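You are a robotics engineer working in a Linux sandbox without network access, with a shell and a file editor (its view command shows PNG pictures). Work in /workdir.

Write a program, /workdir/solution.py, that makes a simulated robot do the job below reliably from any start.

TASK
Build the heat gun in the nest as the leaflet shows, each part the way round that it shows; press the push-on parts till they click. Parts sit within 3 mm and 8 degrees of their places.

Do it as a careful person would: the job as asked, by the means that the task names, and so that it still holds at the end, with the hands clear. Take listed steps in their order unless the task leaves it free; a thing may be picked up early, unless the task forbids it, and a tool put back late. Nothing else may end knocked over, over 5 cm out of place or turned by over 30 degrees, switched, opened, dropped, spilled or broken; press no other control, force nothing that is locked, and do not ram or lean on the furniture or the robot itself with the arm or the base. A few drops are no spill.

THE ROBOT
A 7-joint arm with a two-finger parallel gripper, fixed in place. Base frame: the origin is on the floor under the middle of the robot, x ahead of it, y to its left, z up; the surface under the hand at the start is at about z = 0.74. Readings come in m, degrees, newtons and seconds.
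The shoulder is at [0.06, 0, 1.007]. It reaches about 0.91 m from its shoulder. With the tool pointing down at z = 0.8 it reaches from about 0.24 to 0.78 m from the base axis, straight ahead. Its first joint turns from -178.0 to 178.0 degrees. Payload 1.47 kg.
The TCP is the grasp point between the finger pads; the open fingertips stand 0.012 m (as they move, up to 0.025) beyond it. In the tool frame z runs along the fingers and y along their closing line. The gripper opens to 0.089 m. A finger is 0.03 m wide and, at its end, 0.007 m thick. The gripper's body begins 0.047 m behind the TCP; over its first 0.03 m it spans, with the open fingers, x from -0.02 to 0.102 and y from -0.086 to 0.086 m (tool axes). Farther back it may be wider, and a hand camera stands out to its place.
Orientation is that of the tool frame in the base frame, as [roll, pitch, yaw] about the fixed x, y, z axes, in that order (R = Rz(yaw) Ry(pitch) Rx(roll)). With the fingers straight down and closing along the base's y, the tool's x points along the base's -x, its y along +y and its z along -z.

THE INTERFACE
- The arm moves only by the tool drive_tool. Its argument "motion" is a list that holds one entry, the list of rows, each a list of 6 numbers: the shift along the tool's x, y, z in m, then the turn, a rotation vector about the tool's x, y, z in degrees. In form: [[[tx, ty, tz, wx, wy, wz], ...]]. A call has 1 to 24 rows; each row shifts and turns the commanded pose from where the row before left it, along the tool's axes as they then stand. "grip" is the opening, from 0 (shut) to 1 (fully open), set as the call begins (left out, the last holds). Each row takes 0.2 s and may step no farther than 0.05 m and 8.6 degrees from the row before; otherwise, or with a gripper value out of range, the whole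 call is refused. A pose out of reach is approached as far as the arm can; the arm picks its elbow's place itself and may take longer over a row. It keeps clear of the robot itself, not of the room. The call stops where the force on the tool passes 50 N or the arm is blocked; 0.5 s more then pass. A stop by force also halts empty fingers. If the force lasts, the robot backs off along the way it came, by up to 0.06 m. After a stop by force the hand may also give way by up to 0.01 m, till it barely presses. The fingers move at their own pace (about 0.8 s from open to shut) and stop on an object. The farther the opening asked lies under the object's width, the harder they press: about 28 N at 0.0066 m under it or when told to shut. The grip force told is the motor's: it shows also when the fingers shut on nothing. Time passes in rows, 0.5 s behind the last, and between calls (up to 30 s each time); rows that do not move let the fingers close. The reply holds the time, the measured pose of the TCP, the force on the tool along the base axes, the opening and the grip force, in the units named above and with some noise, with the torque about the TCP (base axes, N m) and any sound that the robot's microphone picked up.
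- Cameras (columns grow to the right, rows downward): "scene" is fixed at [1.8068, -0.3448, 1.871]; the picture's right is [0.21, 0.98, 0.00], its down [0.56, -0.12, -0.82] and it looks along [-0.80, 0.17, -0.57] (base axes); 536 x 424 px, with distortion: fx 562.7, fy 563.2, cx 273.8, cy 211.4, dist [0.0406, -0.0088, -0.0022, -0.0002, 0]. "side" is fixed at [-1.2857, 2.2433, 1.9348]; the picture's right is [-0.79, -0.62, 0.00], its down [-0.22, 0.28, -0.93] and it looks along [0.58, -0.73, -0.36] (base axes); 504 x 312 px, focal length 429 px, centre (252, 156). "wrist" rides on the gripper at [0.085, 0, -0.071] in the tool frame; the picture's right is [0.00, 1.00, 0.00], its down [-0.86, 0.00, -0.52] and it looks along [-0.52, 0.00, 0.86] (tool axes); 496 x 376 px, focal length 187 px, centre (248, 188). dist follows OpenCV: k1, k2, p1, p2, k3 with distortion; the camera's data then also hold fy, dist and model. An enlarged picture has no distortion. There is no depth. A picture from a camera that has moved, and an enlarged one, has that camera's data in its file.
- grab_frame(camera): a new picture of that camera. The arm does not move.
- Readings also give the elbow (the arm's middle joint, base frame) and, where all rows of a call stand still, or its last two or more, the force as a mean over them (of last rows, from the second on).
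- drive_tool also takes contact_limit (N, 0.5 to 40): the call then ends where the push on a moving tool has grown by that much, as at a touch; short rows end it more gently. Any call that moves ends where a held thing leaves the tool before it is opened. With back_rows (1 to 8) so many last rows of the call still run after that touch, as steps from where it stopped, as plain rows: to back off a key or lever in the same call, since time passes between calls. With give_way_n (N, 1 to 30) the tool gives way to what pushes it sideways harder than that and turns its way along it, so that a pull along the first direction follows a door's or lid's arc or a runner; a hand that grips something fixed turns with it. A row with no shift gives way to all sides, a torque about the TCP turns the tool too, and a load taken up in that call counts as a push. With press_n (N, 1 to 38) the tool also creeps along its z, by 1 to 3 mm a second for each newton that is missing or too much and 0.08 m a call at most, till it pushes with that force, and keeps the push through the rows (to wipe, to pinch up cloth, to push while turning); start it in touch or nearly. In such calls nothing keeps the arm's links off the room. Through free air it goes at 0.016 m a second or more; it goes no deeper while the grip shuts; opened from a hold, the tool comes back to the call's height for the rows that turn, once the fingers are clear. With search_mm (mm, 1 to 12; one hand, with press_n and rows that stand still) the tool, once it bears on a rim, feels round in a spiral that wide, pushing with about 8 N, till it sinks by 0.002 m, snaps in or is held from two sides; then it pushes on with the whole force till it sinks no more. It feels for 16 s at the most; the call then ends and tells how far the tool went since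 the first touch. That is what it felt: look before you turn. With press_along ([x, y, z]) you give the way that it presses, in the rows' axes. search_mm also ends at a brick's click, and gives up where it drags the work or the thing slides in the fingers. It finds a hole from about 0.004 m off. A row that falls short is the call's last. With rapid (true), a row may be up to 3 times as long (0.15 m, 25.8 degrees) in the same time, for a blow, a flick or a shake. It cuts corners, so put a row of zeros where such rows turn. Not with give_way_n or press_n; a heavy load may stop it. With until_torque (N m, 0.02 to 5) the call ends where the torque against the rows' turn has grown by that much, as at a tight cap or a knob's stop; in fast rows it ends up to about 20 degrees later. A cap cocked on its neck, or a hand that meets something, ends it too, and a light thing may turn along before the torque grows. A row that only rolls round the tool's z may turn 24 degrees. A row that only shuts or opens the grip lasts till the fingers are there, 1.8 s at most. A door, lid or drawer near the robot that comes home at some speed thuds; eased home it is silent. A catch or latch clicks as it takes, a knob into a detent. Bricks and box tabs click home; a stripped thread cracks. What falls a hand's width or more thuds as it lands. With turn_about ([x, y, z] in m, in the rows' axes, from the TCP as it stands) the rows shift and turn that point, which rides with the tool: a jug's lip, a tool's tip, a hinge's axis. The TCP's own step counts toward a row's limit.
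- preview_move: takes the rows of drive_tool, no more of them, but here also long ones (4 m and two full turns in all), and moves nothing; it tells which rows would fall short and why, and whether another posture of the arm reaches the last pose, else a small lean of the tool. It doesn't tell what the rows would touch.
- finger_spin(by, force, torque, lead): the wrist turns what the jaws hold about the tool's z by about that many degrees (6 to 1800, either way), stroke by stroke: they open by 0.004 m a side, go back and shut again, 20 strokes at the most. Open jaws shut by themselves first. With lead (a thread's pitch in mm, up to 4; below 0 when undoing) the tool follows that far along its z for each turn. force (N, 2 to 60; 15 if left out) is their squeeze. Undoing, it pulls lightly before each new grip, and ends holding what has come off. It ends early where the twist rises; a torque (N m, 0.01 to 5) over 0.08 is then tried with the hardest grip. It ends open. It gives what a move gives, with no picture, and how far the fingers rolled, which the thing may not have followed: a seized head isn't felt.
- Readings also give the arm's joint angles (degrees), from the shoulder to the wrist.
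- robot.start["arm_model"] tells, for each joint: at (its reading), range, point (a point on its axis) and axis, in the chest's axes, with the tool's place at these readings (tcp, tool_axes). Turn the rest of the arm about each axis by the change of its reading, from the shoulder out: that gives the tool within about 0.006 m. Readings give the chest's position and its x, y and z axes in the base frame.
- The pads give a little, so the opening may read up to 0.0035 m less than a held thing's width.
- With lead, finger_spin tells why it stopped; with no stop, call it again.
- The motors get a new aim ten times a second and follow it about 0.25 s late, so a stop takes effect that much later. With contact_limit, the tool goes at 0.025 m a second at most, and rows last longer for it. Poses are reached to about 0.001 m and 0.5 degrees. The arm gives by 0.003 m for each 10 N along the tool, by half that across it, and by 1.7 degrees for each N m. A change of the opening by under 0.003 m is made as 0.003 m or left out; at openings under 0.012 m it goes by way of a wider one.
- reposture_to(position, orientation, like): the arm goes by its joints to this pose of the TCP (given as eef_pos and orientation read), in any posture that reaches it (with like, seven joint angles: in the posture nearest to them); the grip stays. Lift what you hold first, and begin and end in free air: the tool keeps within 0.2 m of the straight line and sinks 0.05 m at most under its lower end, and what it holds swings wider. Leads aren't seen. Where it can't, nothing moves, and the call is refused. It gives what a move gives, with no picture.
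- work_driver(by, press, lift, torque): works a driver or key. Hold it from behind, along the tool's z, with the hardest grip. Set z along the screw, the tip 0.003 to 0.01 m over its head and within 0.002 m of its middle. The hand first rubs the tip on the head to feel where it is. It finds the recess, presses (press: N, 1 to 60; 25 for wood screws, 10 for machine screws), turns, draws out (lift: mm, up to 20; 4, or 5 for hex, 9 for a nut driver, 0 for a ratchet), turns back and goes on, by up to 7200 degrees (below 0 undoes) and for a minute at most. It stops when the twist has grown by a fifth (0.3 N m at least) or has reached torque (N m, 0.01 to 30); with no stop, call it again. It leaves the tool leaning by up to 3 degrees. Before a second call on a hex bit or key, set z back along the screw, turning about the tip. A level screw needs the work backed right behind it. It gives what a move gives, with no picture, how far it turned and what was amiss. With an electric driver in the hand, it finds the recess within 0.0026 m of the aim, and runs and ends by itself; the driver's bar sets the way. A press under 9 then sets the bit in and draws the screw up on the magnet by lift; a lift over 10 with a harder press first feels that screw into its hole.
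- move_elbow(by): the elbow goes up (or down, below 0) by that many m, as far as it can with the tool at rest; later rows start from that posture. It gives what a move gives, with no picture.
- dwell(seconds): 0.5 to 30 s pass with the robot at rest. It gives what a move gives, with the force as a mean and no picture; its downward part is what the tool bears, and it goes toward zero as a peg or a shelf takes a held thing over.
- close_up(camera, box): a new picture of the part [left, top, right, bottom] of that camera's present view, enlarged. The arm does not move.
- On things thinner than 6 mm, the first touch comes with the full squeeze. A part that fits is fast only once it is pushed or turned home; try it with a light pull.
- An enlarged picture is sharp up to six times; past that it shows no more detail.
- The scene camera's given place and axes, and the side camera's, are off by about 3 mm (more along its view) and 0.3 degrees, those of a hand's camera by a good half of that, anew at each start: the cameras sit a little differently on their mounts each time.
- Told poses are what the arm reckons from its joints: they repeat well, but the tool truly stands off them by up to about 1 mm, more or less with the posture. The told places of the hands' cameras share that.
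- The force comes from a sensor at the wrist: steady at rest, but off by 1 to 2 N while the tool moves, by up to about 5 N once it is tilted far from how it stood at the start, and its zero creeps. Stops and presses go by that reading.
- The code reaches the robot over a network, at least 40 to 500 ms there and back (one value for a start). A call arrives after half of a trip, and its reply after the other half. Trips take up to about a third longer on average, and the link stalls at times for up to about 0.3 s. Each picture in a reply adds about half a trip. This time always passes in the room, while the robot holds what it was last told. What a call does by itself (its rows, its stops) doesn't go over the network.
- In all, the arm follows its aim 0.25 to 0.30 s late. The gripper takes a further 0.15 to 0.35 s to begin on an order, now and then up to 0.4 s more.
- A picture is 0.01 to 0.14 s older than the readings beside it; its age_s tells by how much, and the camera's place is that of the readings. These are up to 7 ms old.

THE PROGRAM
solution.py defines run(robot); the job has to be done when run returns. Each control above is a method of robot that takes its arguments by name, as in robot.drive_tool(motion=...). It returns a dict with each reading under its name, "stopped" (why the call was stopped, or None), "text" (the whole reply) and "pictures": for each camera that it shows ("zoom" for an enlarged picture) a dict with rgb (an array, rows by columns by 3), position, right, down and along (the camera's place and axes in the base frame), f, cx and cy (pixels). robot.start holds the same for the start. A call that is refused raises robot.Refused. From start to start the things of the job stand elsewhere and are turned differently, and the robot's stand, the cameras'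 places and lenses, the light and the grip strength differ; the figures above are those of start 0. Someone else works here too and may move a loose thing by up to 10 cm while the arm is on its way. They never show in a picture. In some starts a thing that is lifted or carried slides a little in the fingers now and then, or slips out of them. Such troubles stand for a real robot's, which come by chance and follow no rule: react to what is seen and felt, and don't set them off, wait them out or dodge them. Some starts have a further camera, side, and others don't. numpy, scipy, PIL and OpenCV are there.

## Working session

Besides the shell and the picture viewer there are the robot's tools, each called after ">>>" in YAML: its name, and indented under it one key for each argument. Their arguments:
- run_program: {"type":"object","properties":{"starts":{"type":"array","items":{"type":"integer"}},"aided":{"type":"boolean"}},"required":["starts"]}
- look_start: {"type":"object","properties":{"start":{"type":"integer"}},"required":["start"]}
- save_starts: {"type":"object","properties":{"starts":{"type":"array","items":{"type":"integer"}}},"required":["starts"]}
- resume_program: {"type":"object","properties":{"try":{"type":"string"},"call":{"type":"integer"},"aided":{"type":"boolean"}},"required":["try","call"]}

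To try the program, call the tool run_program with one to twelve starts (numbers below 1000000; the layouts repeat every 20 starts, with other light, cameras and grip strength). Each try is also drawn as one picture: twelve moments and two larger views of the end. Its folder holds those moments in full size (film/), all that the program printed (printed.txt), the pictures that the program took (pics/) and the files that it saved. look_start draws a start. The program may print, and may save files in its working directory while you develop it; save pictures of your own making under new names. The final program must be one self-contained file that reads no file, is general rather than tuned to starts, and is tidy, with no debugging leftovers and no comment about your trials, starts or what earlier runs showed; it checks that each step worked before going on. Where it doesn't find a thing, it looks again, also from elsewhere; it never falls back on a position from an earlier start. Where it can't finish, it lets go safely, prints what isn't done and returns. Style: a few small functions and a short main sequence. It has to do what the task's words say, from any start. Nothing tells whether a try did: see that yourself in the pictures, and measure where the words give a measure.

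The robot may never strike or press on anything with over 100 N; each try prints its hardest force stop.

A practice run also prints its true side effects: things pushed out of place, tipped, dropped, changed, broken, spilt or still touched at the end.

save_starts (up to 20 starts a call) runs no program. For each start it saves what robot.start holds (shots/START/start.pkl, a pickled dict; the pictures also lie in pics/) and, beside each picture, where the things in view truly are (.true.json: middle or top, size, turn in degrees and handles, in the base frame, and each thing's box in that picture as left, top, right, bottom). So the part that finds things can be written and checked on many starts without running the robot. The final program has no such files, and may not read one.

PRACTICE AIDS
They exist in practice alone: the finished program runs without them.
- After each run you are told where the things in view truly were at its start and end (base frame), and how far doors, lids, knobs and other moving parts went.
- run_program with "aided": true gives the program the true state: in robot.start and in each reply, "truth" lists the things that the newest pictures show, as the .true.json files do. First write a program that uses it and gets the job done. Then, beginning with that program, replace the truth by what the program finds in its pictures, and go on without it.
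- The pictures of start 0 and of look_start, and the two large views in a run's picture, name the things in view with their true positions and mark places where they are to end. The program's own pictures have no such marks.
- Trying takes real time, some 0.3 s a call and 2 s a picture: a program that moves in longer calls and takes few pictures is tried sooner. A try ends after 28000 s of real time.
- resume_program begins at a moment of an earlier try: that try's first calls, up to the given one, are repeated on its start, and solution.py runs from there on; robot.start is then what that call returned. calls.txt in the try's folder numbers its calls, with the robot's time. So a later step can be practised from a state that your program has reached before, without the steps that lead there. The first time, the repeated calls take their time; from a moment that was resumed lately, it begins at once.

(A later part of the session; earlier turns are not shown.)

```bash
cd /workdir; cat src/e_arm.py src/f_finding.py
```

```text
# ---------------------------------------------------------------- the arm

CAMERA = np.array([85, 0, -72])
FULL_GAP = 88.8


class Trouble(Exception):
    """A step did not go as planned."""


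class Hopeless(Exception):
    """The job can't be finished."""


class Lost(Trouble):
    """A thing is not where it was thought to be."""

    def __init__(self, thing):
        super().__init__(f"the {thing.name} is not where it was")
        self.thing = thing


def between(a, b, step):
    """Poses on the straight way from a to b, b included."""
    move = unpose(inv(a) @ b)
    count = int(max(norm(move[:3]) / step, norm(move[3:]) / 7.5)) + 1
    return [a @ pose(*move * (i + 1) / count) for i in range(count)]


class Arm:
    """The robot's controls in terms of poses. `load` is the part in the fingers and `held` its pose in the tool's frame."""

    def __init__(self, robot):
        self.robot, self.reply, self.lens = robot, robot.start, robot.start["pictures"]["wrist"]
        self.shoulder = np.multiply(robot.start["chest position"], 1000) + 60 * X
        self.aim, self.camera = self.tool, inv(self.tool) @ camera_pose(self.lens)
        self.mount, self.wood, self.load, self.held, self.clicked = pose(), None, None, pose(), False

    @property
    def tool(self):
        turn = Rotation.from_euler("xyz", self.reply["orientation"], degrees=True)
        return pose(*np.multiply(self.reply["eef_pos"], 1000), *turn.as_rotvec(degrees=True))

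    @property
    def gap(self):
        return 1000 * self.reply["finger_gap"]

    @property
    def force(self):
        return np.array(self.reply["contact_force"])

    def twist_posture(self):
        """The present posture, its twist counted the way round that the wrist is wound."""
        rx, ry, twist = posture(self.tool, self.shoulder)
        wound = abs(twist) > 140 and twist * self.reply["joint angles"][6] > 0
        return np.array([rx, ry, twist - 360 * np.sign(twist) * wound])

    def drive(self, poses, **options):
        """One call through the poses. The commanded pose is tracked, and drawn toward the measured one."""
        way = [self.aim, *poses]
        rows = [(unpose(inv(a) @ b) / [1000, 1000, 1000, 1, 1, 1]).tolist() for a, b in zip(way, way[1:])]
        try:
            self.reply = self.robot.drive_tool(motion=[rows], **options)
        except self.robot.Refused as refusal:
            raise Trouble(f"a move was refused: {refusal}") from None
        self.clicked |= "click" in self.reply["text"] or "snap" in self.reply["text"]
        off = unpose(inv(way[-1]) @ self.tool)
        if self.reply["stopped"] or norm(self.force) < 4:
            self.aim = way[-1] @ pose(*off * (1 if self.reply["stopped"] or norm(off) > 2 else 0.35))
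        else:
            self.aim = way[-1]
        if self.load and ("left the tool" in self.reply["text"] or self.gap < 1.5):
            raise Lost(self.load)
        return not self.reply["stopped"] and not ("out of reach" in self.reply["text"] and norm(off) > 3)

    def follow(self, poses, **options):
        """Drives the tool through the poses; False if it was stopped on the way."""
        return all(self.drive(poses[i:i + 24], **options) for i in range(0, len(poses), 24))

    def line(self, goal, step=40, **options):
        return self.follow(between(self.aim, goal, step), **options)

    def settle(self, goal, way):
        """Goes to a pose, and comes in again while the tool stands too far off it across the way."""
        self.line(goal, 3)
        for side in X, Y, -X, -Y:
            if norm(np.cross(apply(goal, 25 * Z) - apply(self.tool, 25 * Z), way)) < 0.4:
                break
            self.follow([pose(*1.5 * np.cross(way, side + Z) - 1.5 * way) @ goal, pose(*-way) @ goal, goal])

    def press(self, way, force, **options):
        """Pushes along a direction with a force."""
        self.drive([self.aim] * 4, press_n=force, press_along=(way @ self.tool[:3, :3]).tolist(), **options)
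        self.aim = self.tool

    def press_home(self, way, forces):
        """Pushes harder and harder till a click is heard, then eases off."""
        for force in forces:
            if not self.clicked:
                self.press(way, force)
        if not self.clicked:
            self.line(pose(*4 * way) @ self.aim, 0.4, contact_limit=7)
        self.press(way, 1)

    def unwind(self):
        """Brings the upper arm, which winds up over many moves, back to its middle. The tool has to hang free and straight."""
        joints = self.reply["joint angles"]
        like = [bearing(self.tool[:3, 3] - self.shoulder), 0, 0, joints[3], 0, joints[5], 0]
        with suppress(self.robot.Refused):
            self.reply = self.robot.reposture_to(position=self.reply["eef_pos"], orientation=self.reply["orientation"], like=like)
        self.aim = self.tool

    def grip(self, gap):
        self.drive([self.aim], grip=min(1, float(gap) / FULL_GAP))

    def view(self, point=None, size=None):
        """A picture, enlarged to `size` around a point if one is given."""
        frame, centre = np.array(self.lens["rgb"].shape[1::-1]), np.array([self.lens["cx"], self.lens["cy"]])
        half = frame / 2
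        if point is not None:
            q = apply(inv(self.tool @ self.camera), point)
            half = half * np.clip(self.lens["f"] * size * norm(q) / q[2] ** 2 / frame[1], 1 / 6, 1)
            centre = centre + self.lens["f"] * q[:2] / q[2]
        centre = np.clip(centre, half, frame - half)
        picture = self.robot.close_up(camera="wrist", box=[*map(float, centre - half), *map(float, centre + half)])["pictures"]["zoom"]
        return View(picture, self.mount, self.wood, (finger_shape(round(self.gap, 1)), camera_pose(picture) @ inv(self.camera)))


# ---------------------------------------------------------------- finding things

TILES = (310, 270), (530, 330), (760, 360)
HEADROOM = 108
SURE = 0.36


class Bench:
    """The table, what is known of the things on it, and the ways to look at them."""

    def __init__(self, arm):
        self.arm, self.table, self.top = arm, 740, None
        self.leaflet, self.nest, self.rack = fixtures()
        self.parts = gun_parts()
        self.things = {thing.name: thing for thing in [self.leaflet, self.nest, self.rack, *self.parts]}

    def known(self, *but):
        """Shapes and poses of all that has been found."""
        if self.arm.load:
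            self.arm.load.pose = self.arm.tool @ self.arm.held
        return [(thing.shape, thing.pose) for thing in self.things.values() if thing.pose is not None and thing not in but]

    def shift(self, thing, T):
        """Gives a thing a new pose; the parts that are seated on it follow."""
        for part in self.parts:
            if part.seated and part.base == thing.name:
                self.shift(part, T @ inv(thing.pose) @ part.pose)
        thing.pose = T

    def seat(self, part):
        """The part's place on its base, as that stands now."""
        base = self.things[part.base]
        return base.pose @ inv(base.seat) @ part.seat

    def relief(self, place, *but):
        return Relief(place, self.table, self.known(*but))

    def bulk(self):
        """Points on the hand and on what it holds, in the tool's frame."""
        load = [apply(self.arm.held, self.arm.load.shape.corners)] if self.arm.load else []
        return np.concatenate([hand(self.arm.gap), *load])

    def raised(self, tool):
        """The pose, lifted till it clears all that lies on the table."""
        return pose(z=max(0, self.table + HEADROOM - apply(tool, self.bulk())[:, 2].min())) @ tool

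    def leaflet_room(self, tool):
        if self.leaflet.pose is None:
            return np.inf
        planes = self.leaflet.shape.faces[-1] @ inv(self.leaflet.pose)
        return (apply(tool, self.bulk()) @ planes[:, :3].T + planes[:, 3]).max(1).min()

    def route(self, goal, farthest):
        """Poses that lead up, round the shoulder at no more than a distance, and down to the goal."""
        shoulder, ends = self.arm.shoulder, []
        for tool, lean_and_twist in (self.arm.tool, self.arm.twist_posture()), (goal, posture(goal, self.arm.shoulder)):
            arm = self.raised(tool)[:3, 3] - shoulder
            ends.append(np.r_[min(norm(arm[:2]), farthest), bearing(arm), arm[2], lean_and_twist])
        change = np.abs(ends[1] - ends[0])
        count = int(max(norm(change[:3] * [1, 10, 1]) / 36, (change[1] + norm(change[3:])) / 7.2)) + 2
        arc = [self.raised(from_posture(shoulder + apply(pose(rz=azimuth), [r, 0, z]), rest, shoulder))
               for r, azimuth, z, *rest in np.linspace(*ends, count)]
        keys = [self.arm.aim, self.raised(self.arm.aim), *arc, self.raised(goal), goal]
        return [T for a, b in zip(keys, keys[1:]) for T in between(a, b, 40)]

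    def travel(self, goal, gap=None):
        options = {"grip": min(1, float(gap) / FULL_GAP)} if gap else {}
        routes = [self.route(goal, farthest) for farthest in (900, 600, 520, 440)]
        if not self.arm.follow(max(routes, key=lambda route: min(25, *map(self.leaflet_room, route))), **options):
            raise Trouble("the arm was stopped on its way")

    def straighten(self):
        """Unwinds the arm, high over the table, if it has wound up."""
        if abs(self.arm.reply["joint angles"][2]) > 50:
            out = unit((self.arm.tool[:3, 3] - self.arm.shoulder) * [1, 1, 0])
            self.travel(from_posture(np.r_[(self.arm.shoulder + 400 * out)[:2], self.table + 300], (0, 0, 0), self.arm.shoulder))
            self.arm.unwind()

    def overlook(self, point, twists=(0, 60, -60, 120, -120), height=200):
        """Brings the camera over a point of the table."""
        def cost(tool):
            return strain(self.raised(tool), self.arm.shoulder) + max(0, 30 - self.leaflet_room(self.raised(tool)))
        tools = [from_posture(np.r_[point[:2], self.table], (0, lean, twist), self.arm.shoulder) for lean in (0, 15, -15, -30) for twist in twists]
        tools = [pose(*height * unit(Z - aslant * tool[:3, 2])) @ tool @ pose(*-CAMERA) for tool in tools for aslant in (0, 9)]
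        self.travel(self.raised(min(tools, key=cost)), FULL_GAP)

    def scan(self, shift=0):
        """Wide views and enlarged tiles of the whole table."""
        views = []
        for azimuth in np.arange(90, -91, -30) * np.sign(bearing(self.arm.tool[:3, 3] - self.arm.shoulder) + 0.1) + shift:
            station = pose(*self.arm.shoulder[:2], self.table, rz=azimuth)
            self.travel(station @ pose(580, 0, 430, ry=-25) @ DOWN @ pose(*-CAMERA), FULL_GAP)
            views.append([self.arm.view(), *[self.arm.view(apply(station, r * X), size) for r, size in TILES]])
        wide, tiles = [row[0] for row in views], [tile for row in views for tile in row[1:]]
        self.arm.wood = wood_colour(tiles)
        for view in wide + tiles:
            view.wood = self.arm.wood
        self.top = table_top(tiles, self.table)
        return wide, tiles

    def on_table(self, point, margin=0):
        column, row = np.clip(apply(inv(GROUND), point)[:2], 0, np.array(self.top.shape[::-1]) - 1).astype(int)
        return grown(self.top, -margin - 1)[row, column]

    def free_spots(self, part):
        """Places on the table with room around them, the handiest first."""
        taken = ~self.top.astype(bool) * np.uint8(1)
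        for shape, T in self.known(part):
            cv2.fillConvexPoly(taken, cv2.convexHull(apply(inv(GROUND) @ T, shape.corners)[:, :2].astype(np.int32)), 1)
        room = cv2.distanceTransform(1 - taken, cv2.DIST_L2, 5)[::5, ::5].T.ravel() * GROUND[0, 0]
        spots = apply(pose(z=self.table) @ GROUND, grid(range(0, taken.shape[1], 5), range(0, taken.shape[0], 5)))
        merit = (np.minimum(room, part.shape.radius + 60) - 0.15 * np.abs(norm((spots - self.arm.shoulder)[:, :2], axis=1) - 420)
                 - 0.03 * norm(spots - part.centre, axis=1))
        merit[room < 0.7 * part.shape.radius + 20] = -np.inf
        while merit.max() > -np.inf:
            yield spots[merit.argmax()]
            merit[norm(spots - spots[merit.argmax()], axis=1) < 100] = -np.inf

    def spots(self, views):
        """Where the views show something on the table that is not known yet."""
        return patches(unknown_cells(views, self.table, self.known()), self.table)

    def find_large(self, thing, wide, tiles):
        """Looks for a large thing around the patches of its colour."""
        found = []
        for spot, _ in patches(ground(tiles, self.table, self.known(), thing.colour) & self.top, self.table)[:4]:
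            view = min(wide, key=lambda view: norm(view.eye - spot))
            rough, first = recognise(thing, view, thing.rests[:1], spot, 0.9 * thing.shape.radius, self.known())
            if rough is not None and self.on_table(apply(rough, thing.shape.centre)):
                for reach in 5, 10:
                    T, score = fit(thing.shape, rough, [tile for tile in tiles if tile.shows(thing.shape, rough)] or [view], FLAT, reach, self.known())
                    found.append((T, 0.3 * first + 0.7 * score))
        T, score = max(found, key=lambda entry: entry[1], default=(None, 0))
        thing.pose = T if score > SURE else None

    def find_rack(self, wide, tiles):
        """Looks for the rack with the parts that it holds."""
        load = [solid for name, place in RACK_PLACES.items() for solid in placed(place, *self.things[name].shape.solids)]
        full = Thing("full rack", "brown", Shape(self.rack.shape.solids[0], *load, bulk=self.rack.shape.solids[1:], step=2.5))
        self.find_large(full, wide, tiles)
        if full.pose is not None:
            self.rack.pose = full.pose
            for name, place in RACK_PLACES.items():
                self.things[name].pose = full.pose @ place

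    def calibrate(self):
        """Measures the nest, the table's height and the camera's mount."""
        views, finger_views = [], []
        for twist in 120, 40, -40, -120:
            self.overlook(self.nest.centre, [twist], 230)
            views += [self.arm.view(apply(self.nest.pose, point), 130) for point in ([25, 0, -25], [139, 0, -25], [60, -155, -25])]
            finger_views.append(self.arm.view(self.arm.tool[:3, 3], 90))
        self.nest.pose, self.arm.mount = calibrate(self.nest.shape, self.nest.pose, views, finger_views)
        self.table = self.nest.pose[2, 3] - NEST_HEIGHT

    def identify(self, spots, every_rest):
        """Looks closely at each spot and shares the spots out among the missing parts."""
        missing = [part for part in self.parts if part.pose is None]
        found = []
        for spot, radius in sorted(spots, key=lambda entry: bearing(entry[0])):
            self.overlook(spot)
            view = self.arm.view(spot, 2 * radius + 70)
            if any(norm(other - spot) < radius + 15 for other, _ in self.spots([view])):
                found.append([recognise(part, view, part.rests[:None if every_rest or part.origin is not None else 1], spot, radius + 10, self.known())
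                              for part in missing])
        if found:
            for i, j in zip(*linear_sum_assignment([[score ** 2 for _, score in row] for row in found], maximize=True)):
                if found[i][j][1] > SURE:
                    missing[j].pose = found[i][j][0]

    def look_around(self, part, hint):
        """Looks for a missing part at and around a pose."""
        middle = apply(hint, part.shape.centre)
        self.overlook(middle, height=200 + part.shape.radius)
        close, wide = self.arm.view(middle, 2 * part.shape.radius + 70), self.arm.view(middle, 2 * part.shape.radius + 240)
        T, score = search(part, close, [about(middle, pose(rz=yaw)) @ hint for yaw in range(-30, 31, 6)], 25, self.known())
        if score > 1.3 * SURE:
            part.pose = T
        elif part.shape.radius > 100:
            self.find_large(part, [wide], [wide])
        else:
            self.identify(self.spots([wide]), every_rest=True)

    def find_again(self, part, hints):
        """Looks for a part near the poses where it was last known, and else all over the table."""
        was, part.pose = part.pose, None
        try:
            for hint in was, *hints:
                if part.pose is None:
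                    self.look_around(part, hint)
            if part.pose is None:
                self.survey()
        finally:
            found, part.pose = part.pose, was
        part.seated = part.seated and norm(apply(found, part.shape.centre) - part.centre) < 12
        self.shift(part, found)

    def survey(self):
        """Finds whatever is missing, looking again from other places if need be."""
        for attempt, shift in enumerate((0, 15, -8)):
            wide, tiles = self.scan(shift)
            for thing in self.leaflet, self.nest, self.things["lower half"], self.things["upper half"]:
                if thing.pose is None:
                    self.find_large(thing, wide, tiles)
            if self.rack.pose is None:
                self.find_rack(wide, tiles)
            if self.leaflet.pose is not None and self.nest.pose is not None:
                if np.allclose(self.arm.mount, pose()):
                    self.calibrate()
                self.identify(self.spots(tiles), every_rest=attempt > 1)
            missing = [name for name, thing in self.things.items() if thing.pose is None]
            if not missing:
                return
        raise Hopeless("not found: " + ", ".join(missing))
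```

```bash
cd /workdir; cat src/g_building.py
```

```text
# ---------------------------------------------------------------- building

SEARCH = [(0, 0), (0.8, 0), (-0.8, 0), (0, 0.7), (0, -0.7), (1.6, 0), (-1.6, 0), (1.1, 1.2), (-1.1, 1.2), (-1.1, -1.2), (1.1, -1.2)]


def measure_hold(bench):
    """Measures how the load sits in the fingers, and tells how far it has moved in them."""
    arm, part, others = bench.arm, bench.arm.load, bench.known()
    view = arm.view(part.centre, 2 * part.shape.radius + 15)
    tool = view.fingers[1]
    T, _ = locate(part.shape, tool @ arm.held, [view], (0.5, 0.2, 0.5, 0.5, 2, 0.5), (5, 0.3, 5, 1, 10, 1), others, tool)
    arm.held, before = inv(tool) @ T, arm.held
    return norm((arm.held @ inv(before))[:3, 3])


def sight(bench, thing, goal, point, size, gap=None, sides=(0,)):
    """Measures a thing from overhead, on the way to a pose of the load (or of the bare tool), and again from there."""
    arm, views = bench.arm, []
    for side in sides:
        tool = goal @ inv(arm.held)
        aside = bench.raised(pose(*side * tool[:3, 1] - 75 * unit(tool[:3, 0] * [1, 1, 0])) @ tool)
        bench.travel(aside if strain(aside, arm.shoulder) < np.inf and bench.leaflet_room(aside) > 15 else bench.raised(tool), gap)
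        views.append(arm.view(point, size))
    if arm.load:
        measure_hold(bench)
    bench.travel(goal @ inv(arm.held))
    if len(sides) == 1:
        views.append(arm.view(point, size))
    guess, slack, loose = thing.pose, (3, 3, 1, 0.5, 0.5, 5), (8, 8, 1, 0.5, 0.5, 10)
    if thing.seated and thing.name.endswith("half"):
        x, y, _, _, _, yaw = unpose(inv(bench.nest.pose) @ guess)
        guess, slack, loose = bench.nest.pose @ pose(x, y, rz=yaw), (1.5, 1.5, 0.4, 0.25, 0.25, 1), (5, 5, 2, 2, 2, 3)
    elif thing.seated:
        slack, loose = (1.5, 1.5, 1, 1, 1, 1), (5,) * 6
    T, _ = locate(thing.shape, guess, views, slack, loose, bench.known(), bench.nest.pose)
    if max(match(view, thing.shape, T, bench.known()) for view in (views if thing.seated else views[-1:])) < 0.8 * SURE:
        raise Lost(thing)
    return T


def take(bench, part, move):
    """Looks at the part once more, and takes it up as planned."""
    arm, part.pose = bench.arm, move.source
    gap = open_gap(move.width, move.spread)
    rise = apply(part.pose, part.shape.corners)[:, 2].max() - apply(part.pose @ move.grasp, hand(gap))[:, 2].min()
    part.pose = sight(bench, part, pose(z=rise + 12) @ part.pose @ move.grasp, part.centre, 2 * part.shape.radius + 15, gap)
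    tool = part.pose @ move.grasp
    arm.settle(pose(z=rise + 2) @ tool, Z)
    arm.line(tool, 3, contact_limit=6)
    if norm(arm.tool[:3, 3] - tool[:3, 3]) > 2.5:
        raise Trouble("the fingers met something")
    x, _, z, _, ry, _ = unpose(inv(arm.tool) @ tool)
    arm.grip(0)
    if not -4 < arm.gap - move.width < 1.5:
        raise Trouble("the grip missed")
    arm.load, arm.held = part, pose(x, 0, z, 0, ry, 0) @ inv(move.grasp)
    part.origin, part.seated, part.clicked = part.pose, False, False


def let_go(bench, spread):
    arm, part = bench.arm, bench.arm.load
    part.pose, arm.load, arm.held = arm.tool @ arm.held, None, pose()
    arm.grip(open_gap(arm.gap, spread))


def lay_down(bench, goal):
    """Stands the load on the table or in the rack."""
    arm, part = bench.arm, bench.arm.load
    bench.travel(pose(z=35) @ goal @ inv(arm.held))
    measure_hold(bench)
    tool = goal @ inv(arm.held)
    for limit in 2.5, 5:
        if arm.tool[2, 3] > tool[2, 3] + 2:
            arm.line(pose(z=-1.5) @ tool, 3, contact_limit=limit)
    let_go(bench, 5.5)
    part.pose = goal


def way_in(bench, part):
    return bench.nest.pose[:3, :3] @ (-Z if part.push is None else part.push)


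def entry(bench, part, turn, back):
    """The tool's pose that holds the load so far before its seat."""
    return pose(*-back * way_in(bench, part)) @ bench.seat(part) @ turn @ inv(bench.arm.held)


def line_up(bench, part, turn):
    """Brings the load over the place where it enters, and measures its base and the hold there."""
    arm, base, way = bench.arm, bench.things[part.base], way_in(bench, part)
    above = pose(z=6 if way[2] < -0.5 else 45) @ entry(bench, part, turn, part.depth + 2) @ arm.held
    if part.base == "heater":
        seen = sight(bench, base, above, apply(base.pose, 105 * Z), 75, sides=(60, -60))
    elif part.name == "upper half":
        seen = sight(bench, base, above, apply(base.pose, [80, -30, 0]), 200, sides=(70, -70))
    else:
        seen = sight(bench, base, above, apply(bench.seat(part), part.shape.centre) + 12 * way, max(120 if part.push is None else 75, 2 * part.shape.radius))
    bench.shift(base, seen)
    measure_hold(bench)


def lack(bench, part, turn):
    """How far the load still has to go to its seat."""
    return way_in(bench, part) @ (entry(bench, part, turn, 0) - bench.arm.tool)[:3, 3]


def offsets(bench, part):
    """Small shifts across the way in, to be tried in turn: first along the line of sight, where the eye is least sure."""
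    way = way_in(bench, part)
    side = unit(np.cross(way, part.centre - apply(bench.arm.tool, CAMERA)))
    return [pose(*a * np.cross(side, way) + b * side) for a, b in SEARCH]


def insert(bench, part, turn, short):
    """Brings the load to `short` of its seat, or presses it on; where it catches, tries again a little aside."""
    arm, way = bench.arm, way_in(bench, part)
    for aside in offsets(bench, part):
        arm.settle(aside @ entry(bench, part, turn, part.depth + 2), way)
        arm.line(aside @ entry(bench, part, turn, short - 0.7), 1.5, contact_limit=5)
        if part.push is None and lack(bench, part, turn) < max(short + 2.5, 5.5):
            return
        if part.push is not None and lack(bench, part, turn) < min(7.5, part.depth + 1.5):
            arm.press_home(way, (10, 20, 30, 38))
            if arm.clicked or part.push[2] and measure_hold(bench) > 1.5:
                return
        arm.line(aside @ entry(bench, part, turn, part.depth + 3), 3)
        measure_hold(bench)
    raise Trouble(f"the {part.name} does not go in")


def follow_motor(bench):
    """Measures how far the motor, and with it the housing, has been pushed along."""
    motor = bench.things["motor"]
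    view = bench.arm.view(motor.centre, 70)
    T, _ = locate(motor.shape, motor.pose, [view], (3, 1, 0.2, 0.1, 0.1, 1), (8, 1.5, 0.2, 0.1, 0.1, 2), bench.known(), bench.nest.pose)
    bench.shift(bench.things["lower half"], T @ inv(motor.pose) @ bench.things["lower half"].pose)


def thread_wheel(bench, wheel, turn):
    """Slides the wheel onto the shaft. The light housing gives way rather than pushes back, so the eye tells how far it is on."""
    arm, way = bench.arm, way_in(bench, wheel)
    for aside in offsets(bench, wheel):
        arm.line(entry(bench, wheel, turn, wheel.depth + 3), 3)
        follow_motor(bench)
        measure_hold(bench)
        aside, rest = pose(z=0.3) @ aside, wheel.depth + 1
        arm.settle(aside @ entry(bench, wheel, turn, rest), way)
        for attempt in range(5):
            start, goal = (aside @ entry(bench, wheel, turn, back) for back in (rest, max(rest - 6, 1)))
            stir = 1.1 * (attempt == 1 and rest > wheel.depth - 3)
            rows = between(start, goal, 0.8 - 0.45 * stir)
            arm.follow([pose(*stir * (np.cos(0.7 * i) * Z + np.sin(0.7 * i) * np.cross(way, Z))) @ T for i, T in enumerate(rows)], contact_limit=3)
            follow_motor(bench)
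            rest, before = lack(bench, wheel, turn), rest
            if rest < 2.8:
                return
            if attempt and rest > before - 1.5:
                break
        arm.line(aside @ entry(bench, wheel, turn, wheel.depth + 3), 2)
        line_up(bench, wheel, turn)
    raise Trouble("the wheel does not go on")


def squeeze_wheel(bench):
    """Presses the wheel home with one finger on its hub and the other behind the vane ring."""
    arm, housing = bench.arm, bench.things["lower half"]
    grasp = min([pose(63.7, 0, 21.2, ry=-10) @ pose(rz=side) @ DOWN for side in (90, -90)], key=lambda T: strain(housing.pose @ T, arm.shoulder))
    bench.shift(housing, sight(bench, housing, housing.pose @ grasp @ pose(z=-35), apply(housing.pose, [70, 0, 0]), 130, 78.8))
    for along in 0, -1.2, 1.2:
        tool = housing.pose @ pose(along) @ grasp
        arm.settle(tool @ pose(z=-28), Z)
        arm.line(tool, 2, contact_limit=5)
        if arm.tool[2, 3] < tool[2, 3] + 4:
            arm.grip(0)
            arm.press_home(housing.pose[:3, 0], (4, 10, 18, 26, 34))
            arm.grip(78.8)
            break
    arm.line(arm.aim @ pose(z=-30), 3)
    true_up(bench, housing)


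def press_down(bench, part):
    """Presses a part home with the shut fingertips."""
    arm, top = bench.arm, apply(part.pose, (95, 0, 29) if part.name == "upper half" else part.shape.middle * 2)
    tool = from_posture(top + finger_tip(0) * Z, (0, 0, 0), arm.shoulder)
    bench.travel(pose(z=15) @ tool, 0.1)
    arm.line(pose(z=-3) @ tool, 1.5, contact_limit=5)
    arm.press_home(-Z, (20, 30, 38))


def true_up(bench, half):
    """Slides the housing back to its place in the nest if it has been pushed out of it."""
    arm, housing = bench.arm, bench.things["lower half"]
    grasp = min([pose(43, 0, -6, rz=side) @ DOWN @ pose(z=-finger_tip(58)) for side in (0, 180)], key=lambda T: strain(bench.nest.pose @ T, arm.shoulder))
    for allowed in 1, 1.2, 1.5, 2.2:
        bench.shift(housing, sight(bench, half, pose(z=45) @ housing.pose @ grasp, apply(housing.pose, [70, -20, 0]), 170, 72))
        x, y, z, _, _, yaw = unpose(inv(bench.nest.pose) @ housing.pose)
        if max(abs(x), abs(y), abs(y + 3 * yaw), z - 1) < allowed:
            return
        arm.line(housing.pose @ grasp, 4, contact_limit=6)
        arm.grip(55)
        arm.line(bench.nest.pose @ grasp, 1, contact_limit=8)
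        arm.grip(66)
        bench.shift(housing, bench.nest.pose)
    raise Trouble("the housing does not sit in the nest")


def plan_seating(bench, part):
    goal, way = bench.seat(part), way_in(bench, part)
    path = [-back * way for back in (part.depth / 2, part.depth + 2)] if abs(way[2]) < 0.5 else []
    return plan_move(part, [goal @ T for T in part.alike], bench.relief(part.centre, part), bench.relief(goal[:3, 3], part),
                     bench.arm.shoulder, path, 6 * (part.push is None))


def plan_turning(bench, part):
    """A move that lays the part on a free spot, as nearly the way up that it is built in as can be."""
    here = bench.relief(part.centre, part)
    for rest in sorted(part.rests, key=lambda rest: min(angle(rest[2, :3], (part.seat @ T)[2, :3]) for T in part.alike)):
        for spot in islice(bench.free_spots(part), 2):
            goals = [pose(*spot, rz=yaw) @ pose(*-apply(rest, part.shape.centre)[:2]) @ rest for yaw in range(0, 360, 30)]
            move = plan_move(part, goals, here, bench.relief(spot, part), bench.arm.shoulder)
            if move:
                return move
    raise Trouble(f"the {part.name} can't be taken up")


def build_in(bench, part):
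    """Carries a part to its seat, or, if no grasp allows that, lays it down another way up."""
    arm, move = bench.arm, plan_seating(bench, part)
    if move is None:
        move = plan_turning(bench, part)
        take(bench, part, move)
        lay_down(bench, move.goal)
        return
    take(bench, part, move)
    turn, arm.clicked = inv(bench.seat(part)) @ move.goal, False
    line_up(bench, part, turn)
    if part.name == "fan wheel":
        thread_wheel(bench, part, turn)
    else:
        insert(bench, part, turn, move.short)
    let_go(bench, 2.2)
    part.pose, part.seated, part.clicked = bench.seat(part), True, arm.clicked


def drive_home(bench, part):
    """Presses a push-on part that has not clicked yet."""
    try:
        if part.name == "fan wheel":
            squeeze_wheel(bench)
        else:
            press_down(bench, part)
    finally:
        part.clicked = bench.arm.clicked


def check_seat(bench, part):
    """Looks whether a part sits in its place; if not, it counts as loose again."""
    if part.name.endswith("half") and part.done:
        return true_up(bench, part)
    tool, seat = from_posture(part.centre, (0, 0, bench.arm.twist_posture()[2].clip(-150, 150)), bench.arm.shoulder), bench.seat(part)
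    tool[2, 3] = bench.nest.pose[2, 3] + 80
    T = sight(bench, part, tool, part.centre, 2 * part.shape.radius + 15, FULL_GAP)
    off = norm(apply(T, part.shape.centre) - apply(seat, part.shape.centre))
    tilt = angle(T[:3, 2], seat[:3, 2]) if part.turns == ROUND else norm(unpose(inv(T) @ seat)[3:])
    if off > 3 + 4 * part.clicked or tilt > 8 + 4 * part.clicked or not (part.done or part.name == "fan wheel"):
        part.pose, part.seated = T, False


def recover(bench, trouble, part):
    """Frees the hand after a mishap, and finds again what was lost."""
    arm, lost = bench.arm, getattr(trouble, "thing", part)
    hints = []
    if arm.load is lost and isinstance(trouble, Lost):
        hints = [lost.origin]
        let_go(bench, 0)
    elif arm.load:
        lay_down(bench, arm.load.origin)
    else:
        arm.grip(open_gap(arm.gap, 2.2))
    arm.line(bench.raised(arm.aim))
    bench.find_again(lost, hints)


def fit_part(bench, part):
    """Builds a part in unless it is in already, checks it, and starts over after a mishap."""
    trouble = None
    for _ in range(9):
        try:
            if trouble:
                recover(bench, trouble, part)
            trouble = None
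            bench.straighten()
            if not part.seated:
                build_in(bench, part)
            if part.seated and not part.done:
                drive_home(bench, part)
            if part.seated:
                check_seat(bench, part)
            if part.done:
                return
        except Trouble as mishap:
            trouble = mishap
    raise Hopeless(f"the {part.name} could not be fitted")


def stand_clear(bench):
    """Puts down whatever is in the hand, and lifts the hand away."""
    arm = bench.arm
    with suppress(Trouble):
        if arm.load:
            lay_down(bench, arm.load.origin)
    with suppress(Trouble):
        if arm.load:
            arm.line(pose(z=-300) @ arm.aim, 5, contact_limit=4)
            let_go(bench, 5)
        arm.line(pose(z=40) @ bench.raised(arm.aim))


def run(robot):
    bench = Bench(Arm(robot))
    inner, outer = bench.parts[:12], bench.parts[12:]
    try:
        bench.survey()
        for part in 2 * inner + 2 * outer:  # each second round looks the work over
            fit_part(bench, part)
    except (Hopeless, Trouble) as reason:
        print(f"Stopped: {reason}. Not fitted:", ", ".join(part.name for part in bench.parts if not part.done))
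    stand_clear(bench)
```

```bash
cd /workdir; cat dev/dbg.py dev/ins.py dev/lg dev/mk.py; ls runs | tail -12; ls dev
```

```text
"""dev wrapper: tracing, checkpoints"""
import sys,os,pickle,time,importlib,functools,traceback
sys.path.insert(0,'/workdir/dev')
import mk, gun
from gun import *
np.set_printoptions(precision=2,suppress=True,linewidth=200)
S=dict(n=0,pic=0,arm=None,bench=None,depth=0)
def P(*a):
    with open('log.txt','a') as f: f.write(' '*S['depth']+' '.join(str(x) for x in a)+'\n')
def f1(v,n=1): return '['+' '.join(f'{x:.{n}f}' for x in v)+']'
class Rob:
    def __init__(s,r): s.r=r; s.start=r.start; s.Refused=r.Refused
    def __getattr__(s,name):
        f=getattr(s.r,name)
        def g(**k):
            try: r=f(**k)
            except s.r.Refused as e: P('REFUSED',name,e); raise
            S['n']+=1
            if name!='close_up':
                rows=np.array(k['motion'][0]) if 'motion' in k else np.zeros((0,6))
                opt={a:(round(b,3) if isinstance(b,float) else b) for a,b in k.items() if a not in ('motion','press_along')}
                if 'eef_pos' not in r: P(name,r['text']); return r
                extra=[l for l in r['text'].split('\n') if l.split(':')[0] not in ('time','eef_pos','orientation','contact_force','torque','finger_gap','grasp_force','joint angles','elbow','chest position','chest axes','mean force',"joints allow a turn about the tool's z of",'') and not l.startswith('truth')]
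                P(f"#{S['n']} t{r['time']:.0f} {len(rows)}r {f1(rows[:,:3].sum(0)*1000)} {opt or ''} -> {f1(np.array(r['eef_pos'])*1000)} F{f1(r['contact_force'])} M{f1(r['torque'],2)} J{f1(r['joint angles'][2::2]+r['joint angles'][5:6],0)} g{r['finger_gap']*1000:.1f}/{r['grasp_force']:.0f}",' | '.join(extra)[:400])
            return r
        return g
def wrap_fn(obj,name,show):
    f=getattr(obj,name)
    @functools.wraps(f)
    def g(*a,**k):
        t=time.process_time(); r=f(*a,**k); show(r,time.process_time()-t,*a,**k); return r
    setattr(obj,name,g)
def trace(obj,name,label):
    f=getattr(obj,name)
    def g(*a,**k):
        P('>',name,label(*a,**k)); S['depth']+=1
        try: return f(*a,**k)
        except gun.Trouble as e: P('!!',name,e); raise
        finally: S['depth']-=1
    setattr(obj,name,g)
def nameof(shape):
    return next((n for n,t in S['bench'].things.items() if t.shape is shape),'?')
def draw(v,items,others=()):
    im=np.ascontiguousarray(v.rgb[...,::-1])
    for s,T in items:
        p,n=v.seen(s,T,others)
        if len(p)<3: continue
        o,w=v.edge_offsets(v.project(p),n,max(.8,.15*v.f/norm(v.eye-p.mean(0))))
        for u,ww in zip(v.project(p),w): cv2.circle(im,tuple((u*16).astype(int)),12,(255,255,0) if ww>.4 else (255,0,255),-1,cv2.LINE_AA,4)
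    return im
def on_view(v,t,arm,*a):
    S['pic']+=1; v.n=S['n']; os.makedirs('w',exist_ok=True); b=S['bench']
    pickle.dump(dict(rgb=v.rgb,f=v.f,centre=v.centre,camera=v.camera,tool=v.fingers[1],gap=arm.gap,wood=v.wood,mount=arm.mount,held=arm.held,load=arm.load and arm.load.name,poses={n:t.pose for n,t in b.things.items()}),open(f'w/{v.n}.pkl','wb'))
def on_fit(r,t,shape,T,views,slack=None,reach=2,others=(),axes=np.eye(4)):
    if sys._getframe(2).f_code.co_name in ('search','<listcomp>','locate'): return
    c=apply(T,shape.centre); F=pose(*c,*unpose(axes)[3:]); d=unpose(inv(F)@r[0]@inv(T)@F)
    P('fit',nameof(shape),[v.n for v in views][:4],f1(d,2),f'score {r[1]:.2f}',f1([gun.match(v,shape,r[0],others) for v in views[:4]],2))
    os.makedirs('fit',exist_ok=True)
    if len(views)<=3:
        for v in views: cv2.imwrite(f'fit/{v.n}.png',draw(v,[(shape,r[0])],others))
def on_plan(m,t,part,goals,here,there,sh,*a):
    if m is None: P('plan',part.name,'NONE',f'{t:.1f}s'); return
    U=inv(S['bench'].nest.pose)@m.goal@m.grasp
    P('plan',part.name,f'{t:.1f}s merit {m.merit:.1f} w{m.width} spread {m.spread} short {m.short:.1f} tip',f1(apply(U,[0,0,finger_tip(m.width)])),'z',f1(U[:3,2],2),'x',f1(U[:3,0],2),'pick',f1(posture(m.source@m.grasp,sh),0),'place',f1(posture(m.goal@m.grasp,sh),0))
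def on_search(r,t,thing,view,*a):
    if r[1]>.3: P('search',thing.name,view.n,f'{r[1]:.2f}',f1(apply(r[0],thing.shape.centre)))
wrap_fn(gun.Arm,'view',on_view); wrap_fn(gun,'fit',on_fit); wrap_fn(gun,'locate',lambda r,t,sh,T,vs,sl,lo,ot,ax:on_fit(r,t,sh,T,vs,sl,2,ot,ax)); wrap_fn(gun,'plan_move',on_plan); wrap_fn(gun,'search',on_search)
wrap_fn(gun,'calibrate',lambda r,t,sh,T,vs,fv:P('calibrated nest',f1(unpose(r[0]),2),'mount',f1(unpose(r[1]),2),f1([gun.match(v,sh,r[0],()) for v in vs],2),f1([gun.match(v,*v.fingers,()) for v in fv],2)))
def on_line(r,t,arm,poses,**k):
    g=poses[-1]
    if S['bench'].nest.pose is not None and len(poses)>1 and norm(poses[-2][:3,3]-g[:3,3])<4: P('   lack(gun)',f1((apply(g,25*Z)-apply(arm.tool,25*Z))@(S['bench'].nest.pose[:3,:3]),2),f1(unpose(inv(arm.tool)@g)[3:],2))
wrap_fn(gun.Arm,'follow',on_line)
for n,f in list(vars(gun).items()):
    if n not in ('way_in','entry','lack','offsets','let_go') and callable(f) and hasattr(f,'__code__') and f.__code__.co_varnames[:1]==('bench',) and f.__code__.co_argcount:
        trace(gun,n,lambda b,*a,**k: getattr(a[0],'name','') if a else '')
_sh=gun.Bench.shift
def shift(b,th,T):
    if th.name=='lower half' and th.seated and sys._getframe(1).f_code.co_name!='_sh': P('housing at',f1(unpose(inv(b.nest.pose)@T)))
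    _sh(b,th,T)
gun.Bench.shift=shift
ARM=('mount','wood','held','shoulder','camera','lens')
def checkpoint(name):
    b=S['bench']; a=b.arm
    st=dict(n=S['n'],arm={k:getattr(a,k) for k in ARM},load=a.load and a.load.name,table=b.table,top=b.top,things={n:(t.pose,t.seated,t.clicked) for n,t in b.things.items()})
    pickle.dump(st,open(f'cp_{name.replace(" ","_")}.pkl','wb')); P(f'== checkpoint {name} call {S["n"]}')
def begin(robot,cp=None):
    sys.tracebacklimit=-2
    r=Rob(robot)
    if cp:
        st=pickle.load(open('/workdir/runs/'+cp,'rb')); r.start=dict(robot.start); r.start['pictures']={'wrist':st['arm']['lens']}
        if 'eef_pos' not in r.start or 'chest position' not in r.start: r.start.update(robot.dwell(seconds=0.5)); r.start['pictures']={'wrist':st['arm']['lens']}; st['n']+=1
    a=gun.Arm(r); b=gun.Bench(a); S['bench']=b
    if cp:
        for k,v in st['arm'].items(): setattr(a,k,v)
        S['n']=st['n']; b.table,b.top=st['table'],st['top']; a.load=st['load'] and b.things[st['load']]
        for n,(T,s,*c) in st['things'].items(): b.things[n].pose,b.things[n].seated,b.things[n].clicked=T,s,bool(c and c[0])
        if a.held is None or not a.load: a.held=pose()
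        if cp<'018':
            b.nest.pose=b.nest.pose@pose(z=1)
            for p in b.parts:
                if p.seated: p.pose=b.nest.pose@p.seat
    return b
def whole(robot):
    sys.tracebacklimit=None; del sys.tracebacklimit
    r=Rob(robot); B=gun.Bench
    def mk_bench(a): S['bench']=B(a); return S['bench']
    gun.Bench=mk_bench
    fp=gun.fit_part
    def fit_part(b,p):
        if p is b.parts[0] and not p.seated: checkpoint('survey')
        again=p.done; fp(b,p); checkpoint(p.name+' 2'*again)
    gun.fit_part=fit_part
    t=time.time()
    try: gun.run(r)
    except Exception: P('CRASH',traceback.format_exc()); print('CRASH, see log')
    finally: P(f'== end real {time.time()-t:.0f}s cpu {time.process_time():.0f}s')
"""ins.py RUN...: per part: plan, hold/base fits, insertion outcomes, check"""
import sys,re,glob
for run in sys.argv[1:]:
    print('---',run); L=open(f'/workdir/runs/{run}/log.txt').read().split('\n'); cur=''; inside=None
    for i,l in enumerate(L):
        s=l.strip()
        if s.startswith('plan ') and 'NONE' not in s:
            m=re.search(r'plan (.*?) [\d.]+s merit (\S+) w(\S+) spread (\S+) short (\S+) tip (\[.*?\])',s); cur+=f'\n{m[1]}: m{m[2]} w{m[3]} sh{m[5]} tip{m[6]}'
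        if s.startswith('> '): inside=s[2:].split()[0] if s[2:].split()[0] in ('insert','check_seat','take','line_up','thread_wheel','squeeze_wheel','press_down','true_up','lay_down','recover') else inside
        if s.startswith('#') and 'contact_limit' in s and inside in ('insert','take','press_down','lay_down','squeeze_wheel'):
            m=re.search(r'lack\(gun\) \[(\S+) (\S+) (\S+)\]',L[i+1]); t='changed by' in s
            if m and (t or inside=='insert'): cur+=f" {inside[:3]}{'T' if t else ''}({float(m[1]):.1f},{float(m[3]):.1f})"
        if s.startswith('housing at') and inside=='true_up' and '[0.0 0.0 0.0' not in s.replace('-',''): cur+=' H'+s[11:]
        if s.startswith('> line_up fan'): cur+=' LU'
        if s.startswith('fit ') and inside in('check_seat',):
            m=re.search(r'fit (.*?) \[.*?\] (\[.*?\]) score (\S+)',s); cur+=f" {inside[:3]}:{m[1][:4]}{[round(float(x),1) for x in m[2][1:-1].split()]}{m[3]}".replace(', ',' ')
        if s.startswith('!!'): cur+=' !!'+s.split()[1]
        if 'snap' in s: cur+=' SNAP'
        if 'left the tool' in s: cur+=' DROP'
        if s.startswith('> fit_part') and '== checkpoint' in L[i-1] and ' 2 call' in L[i-1] and 'capacitor 2' not in L[i-1]: cur+='\n  '
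    print(cur)
#!/bin/bash
# lg RUN[_startS] [pattern] [width]: filtered log
grep -hE "${2:-fit |plan |search|left the|==|!!|heard|thud|stopped|back |calib}" /workdir/runs/$1/log.txt /workdir/runs/$1_*/log.txt 2>/dev/null | sed -e 's/the force on the tool changed by as much as was.*/TOUCH/; s/ M\[[^]]*\] J\[[^]]*\]//; s/contact_limit/cl/' | cut -c1-${3:-190}
"""concatenate src/*.py -> dev/gun.py"""
import glob
open('/workdir/dev/gun.py','w').write(''.join(open(f).read() for f in sorted(glob.glob('/workdir/src/*.py'))))
027_start2
028_start0
028_start2
029_start0
030_start0
031_start0
032_start1
032_start3
033_start4
033_start5
033_start6
033_start7
__pycache__
core.py
dbg.py
dv.py
e1.py
e2.py
e3.py
e4.py
e5.py
e6.py
ed.py
gun.py
gv.py
ins.py
lg
lib0.py
lib1.py
mk.py
mont.py
pf.py
sheet.py
show.py
src_ctx4
src_ctx5
t1.py
t10.py
t11.py
t12.py
t13.py
t14.py
t15.py
t16.py
t17.py
t18.py
t19.py
t2.py
t3.py
t4.py
t5.py
t6.py
t7.py
t8.py
t9.py
tr.py
wx.py
```

```bash
cd /workdir; python dev/ins.py 033_start4 | tail -40; grep -n "grip pad" runs/033_start4/log.txt | head
```

```text
--- 033_start4

lower half: m12.5 w42 sh0.0 tip[70.1 -96.6 -12.0] insT(0.3,-2.6) H[0.1 0.4 0.1 0.2 -0.1 -0.0]
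heater: m7.5 w34.9 sh0.0 tip[212.3 0.3 -5.5] ins(0.0,-1.8) che:heat[-0.0 -0.1 -0.3 -0.6 0.2 0.1]0.70
vane ring: m8.2 w8 sh1.1 tip[98.3 -0.5 13.1] ins(0.1,-1.1) che:vane[1.1 0.8 -0.4 0.1 0.1 -0.3]0.76
motor: m2.2 w27.8 sh4.8 tip[82.1 0.2 0.9] ins(-0.2,0.5) che:moto[0.1 0.3 -0.9 0.0 -0.8 -0.6]0.61
fan wheel: m5.9 w44.4 sh0.0 tip[330.1 -52.5 -41.9] layT(0.3,-1.3)
fan wheel: m9.5 w16 sh0.0 tip[40.8 -0.3 15.4] LU SNAP H[4.9 2.5 0.3 0.2 -0.1 -1.5] H[0.6 0.7 0.3 0.2 -0.1 -0.2] che:fan [0.7 -1.0 0.9 -0.0 0.1 0.6]0.74
air grille: m13.9 w6 sh0.0 tip[7.2 0.7 12.3] ins(-0.1,0.8) che:air [0.4 2.1 -0.3 -0.0 -0.8 0.2]0.59
trigger: m10.3 w30.2 sh1.3 tip[98.9 -72.5 -0.0] insT(0.4,-0.6) che:trig[-0.1 0.9 -0.3 1.4 3.7 -0.3]0.69
switch: m12.2 w26 sh1.3 tip[65.1 -61.2 -0.1] ins(-0.3,-1.1) che:swit[-0.5 -0.2 1.1 -0.1 -0.9 0.1]0.78
board: m11.1 w18.1 sh0.7 tip[70.0 -95.9 -0.0] insT(0.1,-13.1) ins(-0.3,-1.1) che:boar[0.4 0.5 1.3 0.0 0.3 -0.1]0.70
cutout: m6.0 w24 sh6.0 tip[86.7 -33.4 -0.4] ins(0.0,-0.3) che:cuto[0.5 0.1 0.5 -0.3 -0.1 -0.1]0.78
inlet: m14.0 w24 sh0.3 tip[56.4 -149.3 1.2] insT(0.1,-13.1) ins(-0.4,-1.3) che:inle[0.5 -0.2 0.4 0.1 -0.0 0.0]0.71
capacitor: m5.1 w26 sh1.3 tip[58.6 -139.1 0.0] insT(-0.4,-1.3) che:capa[0.5 -0.1 0.8 -0.6 0.0 0.1]0.79 H[0.9 3.0 0.3 0.2 -0.1 -0.2] H[0.5 1.3 0.3 0.1 -0.2 -0.2] H[0.3 0.8 0.2 0.2 -0.1 -0.1]
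   che:heat[0.4 -0.4 -1.4 0.2 0.1 0.1]0.75
   che:vane[0.5 -0.8 -0.4 0.0 -0.8 0.1]0.60
   che:moto[-0.4 -0.6 0.5 4.3 -1.6 0.8]0.66
   che:fan [0.9 -0.8 0.1 -0.0 0.1 0.6]0.75
   che:air [-0.7 0.7 -0.1 0.1 -0.6 0.0]0.62
   che:trig[0.2 -0.3 -0.3 1.3 3.8 1.1]0.74
   che:swit[-0.5 0.4 1.1 0.0 -0.5 0.1]0.80
   che:boar[-0.6 0.3 1.0 0.5 0.2 0.4]0.66
   che:cuto[0.1 -0.2 0.9 0.1 0.1 0.0]0.74
   che:inle[-0.2 -0.1 0.9 0.3 -0.1 0.1]0.74
   che:capa[0.1 0.2 1.4 0.5 -1.5 0.3]0.66
upper half: m6.9 w58 sh0.0 tip[47.8 0.6 2.3] insT(0.0,-3.2) SNAP H[0.9 -1.4 0.3 -0.1 -0.1 -0.5] H[0.3 1.2 0.1 -0.1 -0.1 -0.2] H[0.2 0.6 0.1 -0.1 -0.1 0.1]
heat shield: m10.7 w57.0 sh0.0 tip[192.9 1.0 -11.4] ins(-0.8,-0.1) SNAP che:heat[0.5 0.1 -0.5 -0.5 -0.1 0.0]0.73
nozzle: m10.6 w39.6 sh0.0 tip[237.1 1.1 -11.8] insT(-4.6,0.1) SNAP che:nozz[0.7 -0.3 0.1 -0.0 -0.6 -0.3]0.59
knob: m10.8 w22 sh0.0 tip[75.3 0.8 31.5] insT(0.1,-7.2) insT(-0.2,-4.2) preT(0.4,-5.2) SNAP che:knob[0.4 1.5 -0.1 0.7 0.1 -0.0]0.69
grip pad: m10.0 w23 sh0.0 tip[72.6 -86.5 23.9] insT(0.1,-6.7) insT(-0.3,-6.7) insT(0.2,-6.6) insT(-0.1,-6.6) insT(0.3,-6.9) insT(-0.1,-6.7) insT(0.1,-7.0) insT(-0.3,-6.8) insT(0.1,-6.9) insT(-0.3,-6.7) insT(0.2,-6.8) !!insert !!build_in layT(-0.5,-6.4) layT(-0.3,-6.5)
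grip pad: m10.0 w23 sh0.0 tip[73.5 -85.9 20.4] insT(-0.2,-7.5) insT(0.8,-7.5) insT(0.7,-7.3) insT(-1.2,-7.1) insT(0.2,-7.0) insT(-0.3,-7.1) insT(0.1,-7.1) insT(-0.6,-7.1) insT(0.1,-7.0) insT(1.3,-7.2) insT(0.1,-7.4) !!insert !!build_in layT(0.4,-6.2) layT(0.1,-6.6)
grip pad: m10.0 w23 sh0.0 tip[75.5 -86.0 20.0] insT(0.6,-2.2) ins(-0.4,-1.6) preT(0.1,-8.7) preT(-0.6,-4.6) che:grip[-1.0 6.1 2.4 9.0 -1.1 1.9]0.32
grip pad: m9.7 w23 sh0.0 tip[74.7 -87.7 21.4] insT(0.3,-8.1) insT(0.1,-8.3) insT(0.0,-8.2) insT(-0.2,-7.7) insT(-0.0,-8.1) insT(-0.0,-8.2) insT(-0.1,-8.3) insT(0.3,-8.2) insT(-0.4,-8.2) insT(0.5,-8.1) insT(-0.6,-8.2) !!insert !!build_in layT(-0.0,-4.8) layT(-0.3,-4.5)
grip pad: m9.6 w23 sh0.0 tip[74.3 -86.3 22.4] insT(0.4,-8.7) insT(0.6,-5.9) insT(-0.2,-6.0) insT(-0.3,-6.0) insT(0.4,-5.8) insT(0.1,-6.1) insT(-0.2,-6.0) insT(0.2,-6.3) insT(0.1,-5.9) insT(-0.2,-5.7) insT(-0.2,-6.4) !!insert !!build_in layT(0.5,-6.8) layT(0.6,-6.8)
grip pad: m9.6 w23 sh0.0 tip[75.3 -86.5 22.3] !!take !!build_in
grip pad: m9.8 w23 sh0.0 tip[72.6 -95.8 20.1] !!take !!build_in
grip pad: m10.0 w23 sh0.0 tip[73.2 -93.9 20.2] insT(0.6,-6.7) insT(1.9,-6.0) insT(0.8,-6.4) insT(-0.0,-6.1) insT(1.3,-6.0) insT(1.1,-6.1) insT(0.5,-6.6) insT(-0.8,-6.3) insT(-0.1,-6.9) insT(1.3,-6.6) insT(1.4,-6.0) !!insert !!build_in layT(0.1,-5.1) layT(0.2,-4.9)
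grip pad: m10.3 w23 sh0.0 tip[76.2 -89.4 19.0] insT(0.5,-6.8) insT(0.3,-5.9) insT(-0.5,-5.8) insT(0.1,-5.7) insT(0.1,-5.9) insT(0.2,-6.0) insT(0.2,-5.3) insT(0.3,-5.8) insT(0.3,-5.6) insT(0.4,-5.9) insT(0.5,-6.1) !!insert !!build_in layT(-1.0,-5.0) layT(-0.4,-4.8)
69:search grip pad 64 0.72 [367.9 -291.6 746.6]
1128:> fit_part grip pad
1129: > build_in grip pad
1130:  > plan_seating grip pad
1131:   plan grip pad 0.8s merit 10.0 w23 spread 6.0 short 0.0 tip [72.6 -86.5 23.9] z [0.00 -0.00 -1.00] x [0.26 0.97 -0.00] pick [-0 0 62] place [-0 0 -34]
1132:  > take grip pad
1133:   > sight grip pad
1137:    fit grip pad [611, 613] [-0.09 -0.05 -0.22 -0.11 0.16 -0.04] score 0.56 [0.58 0.56]
1149:  > line_up grip pad
1155:     fit grip pad [623] [-0.37 0.49 0.27 0.42 -0.11 -0.31] score 0.60 [0.63]
```

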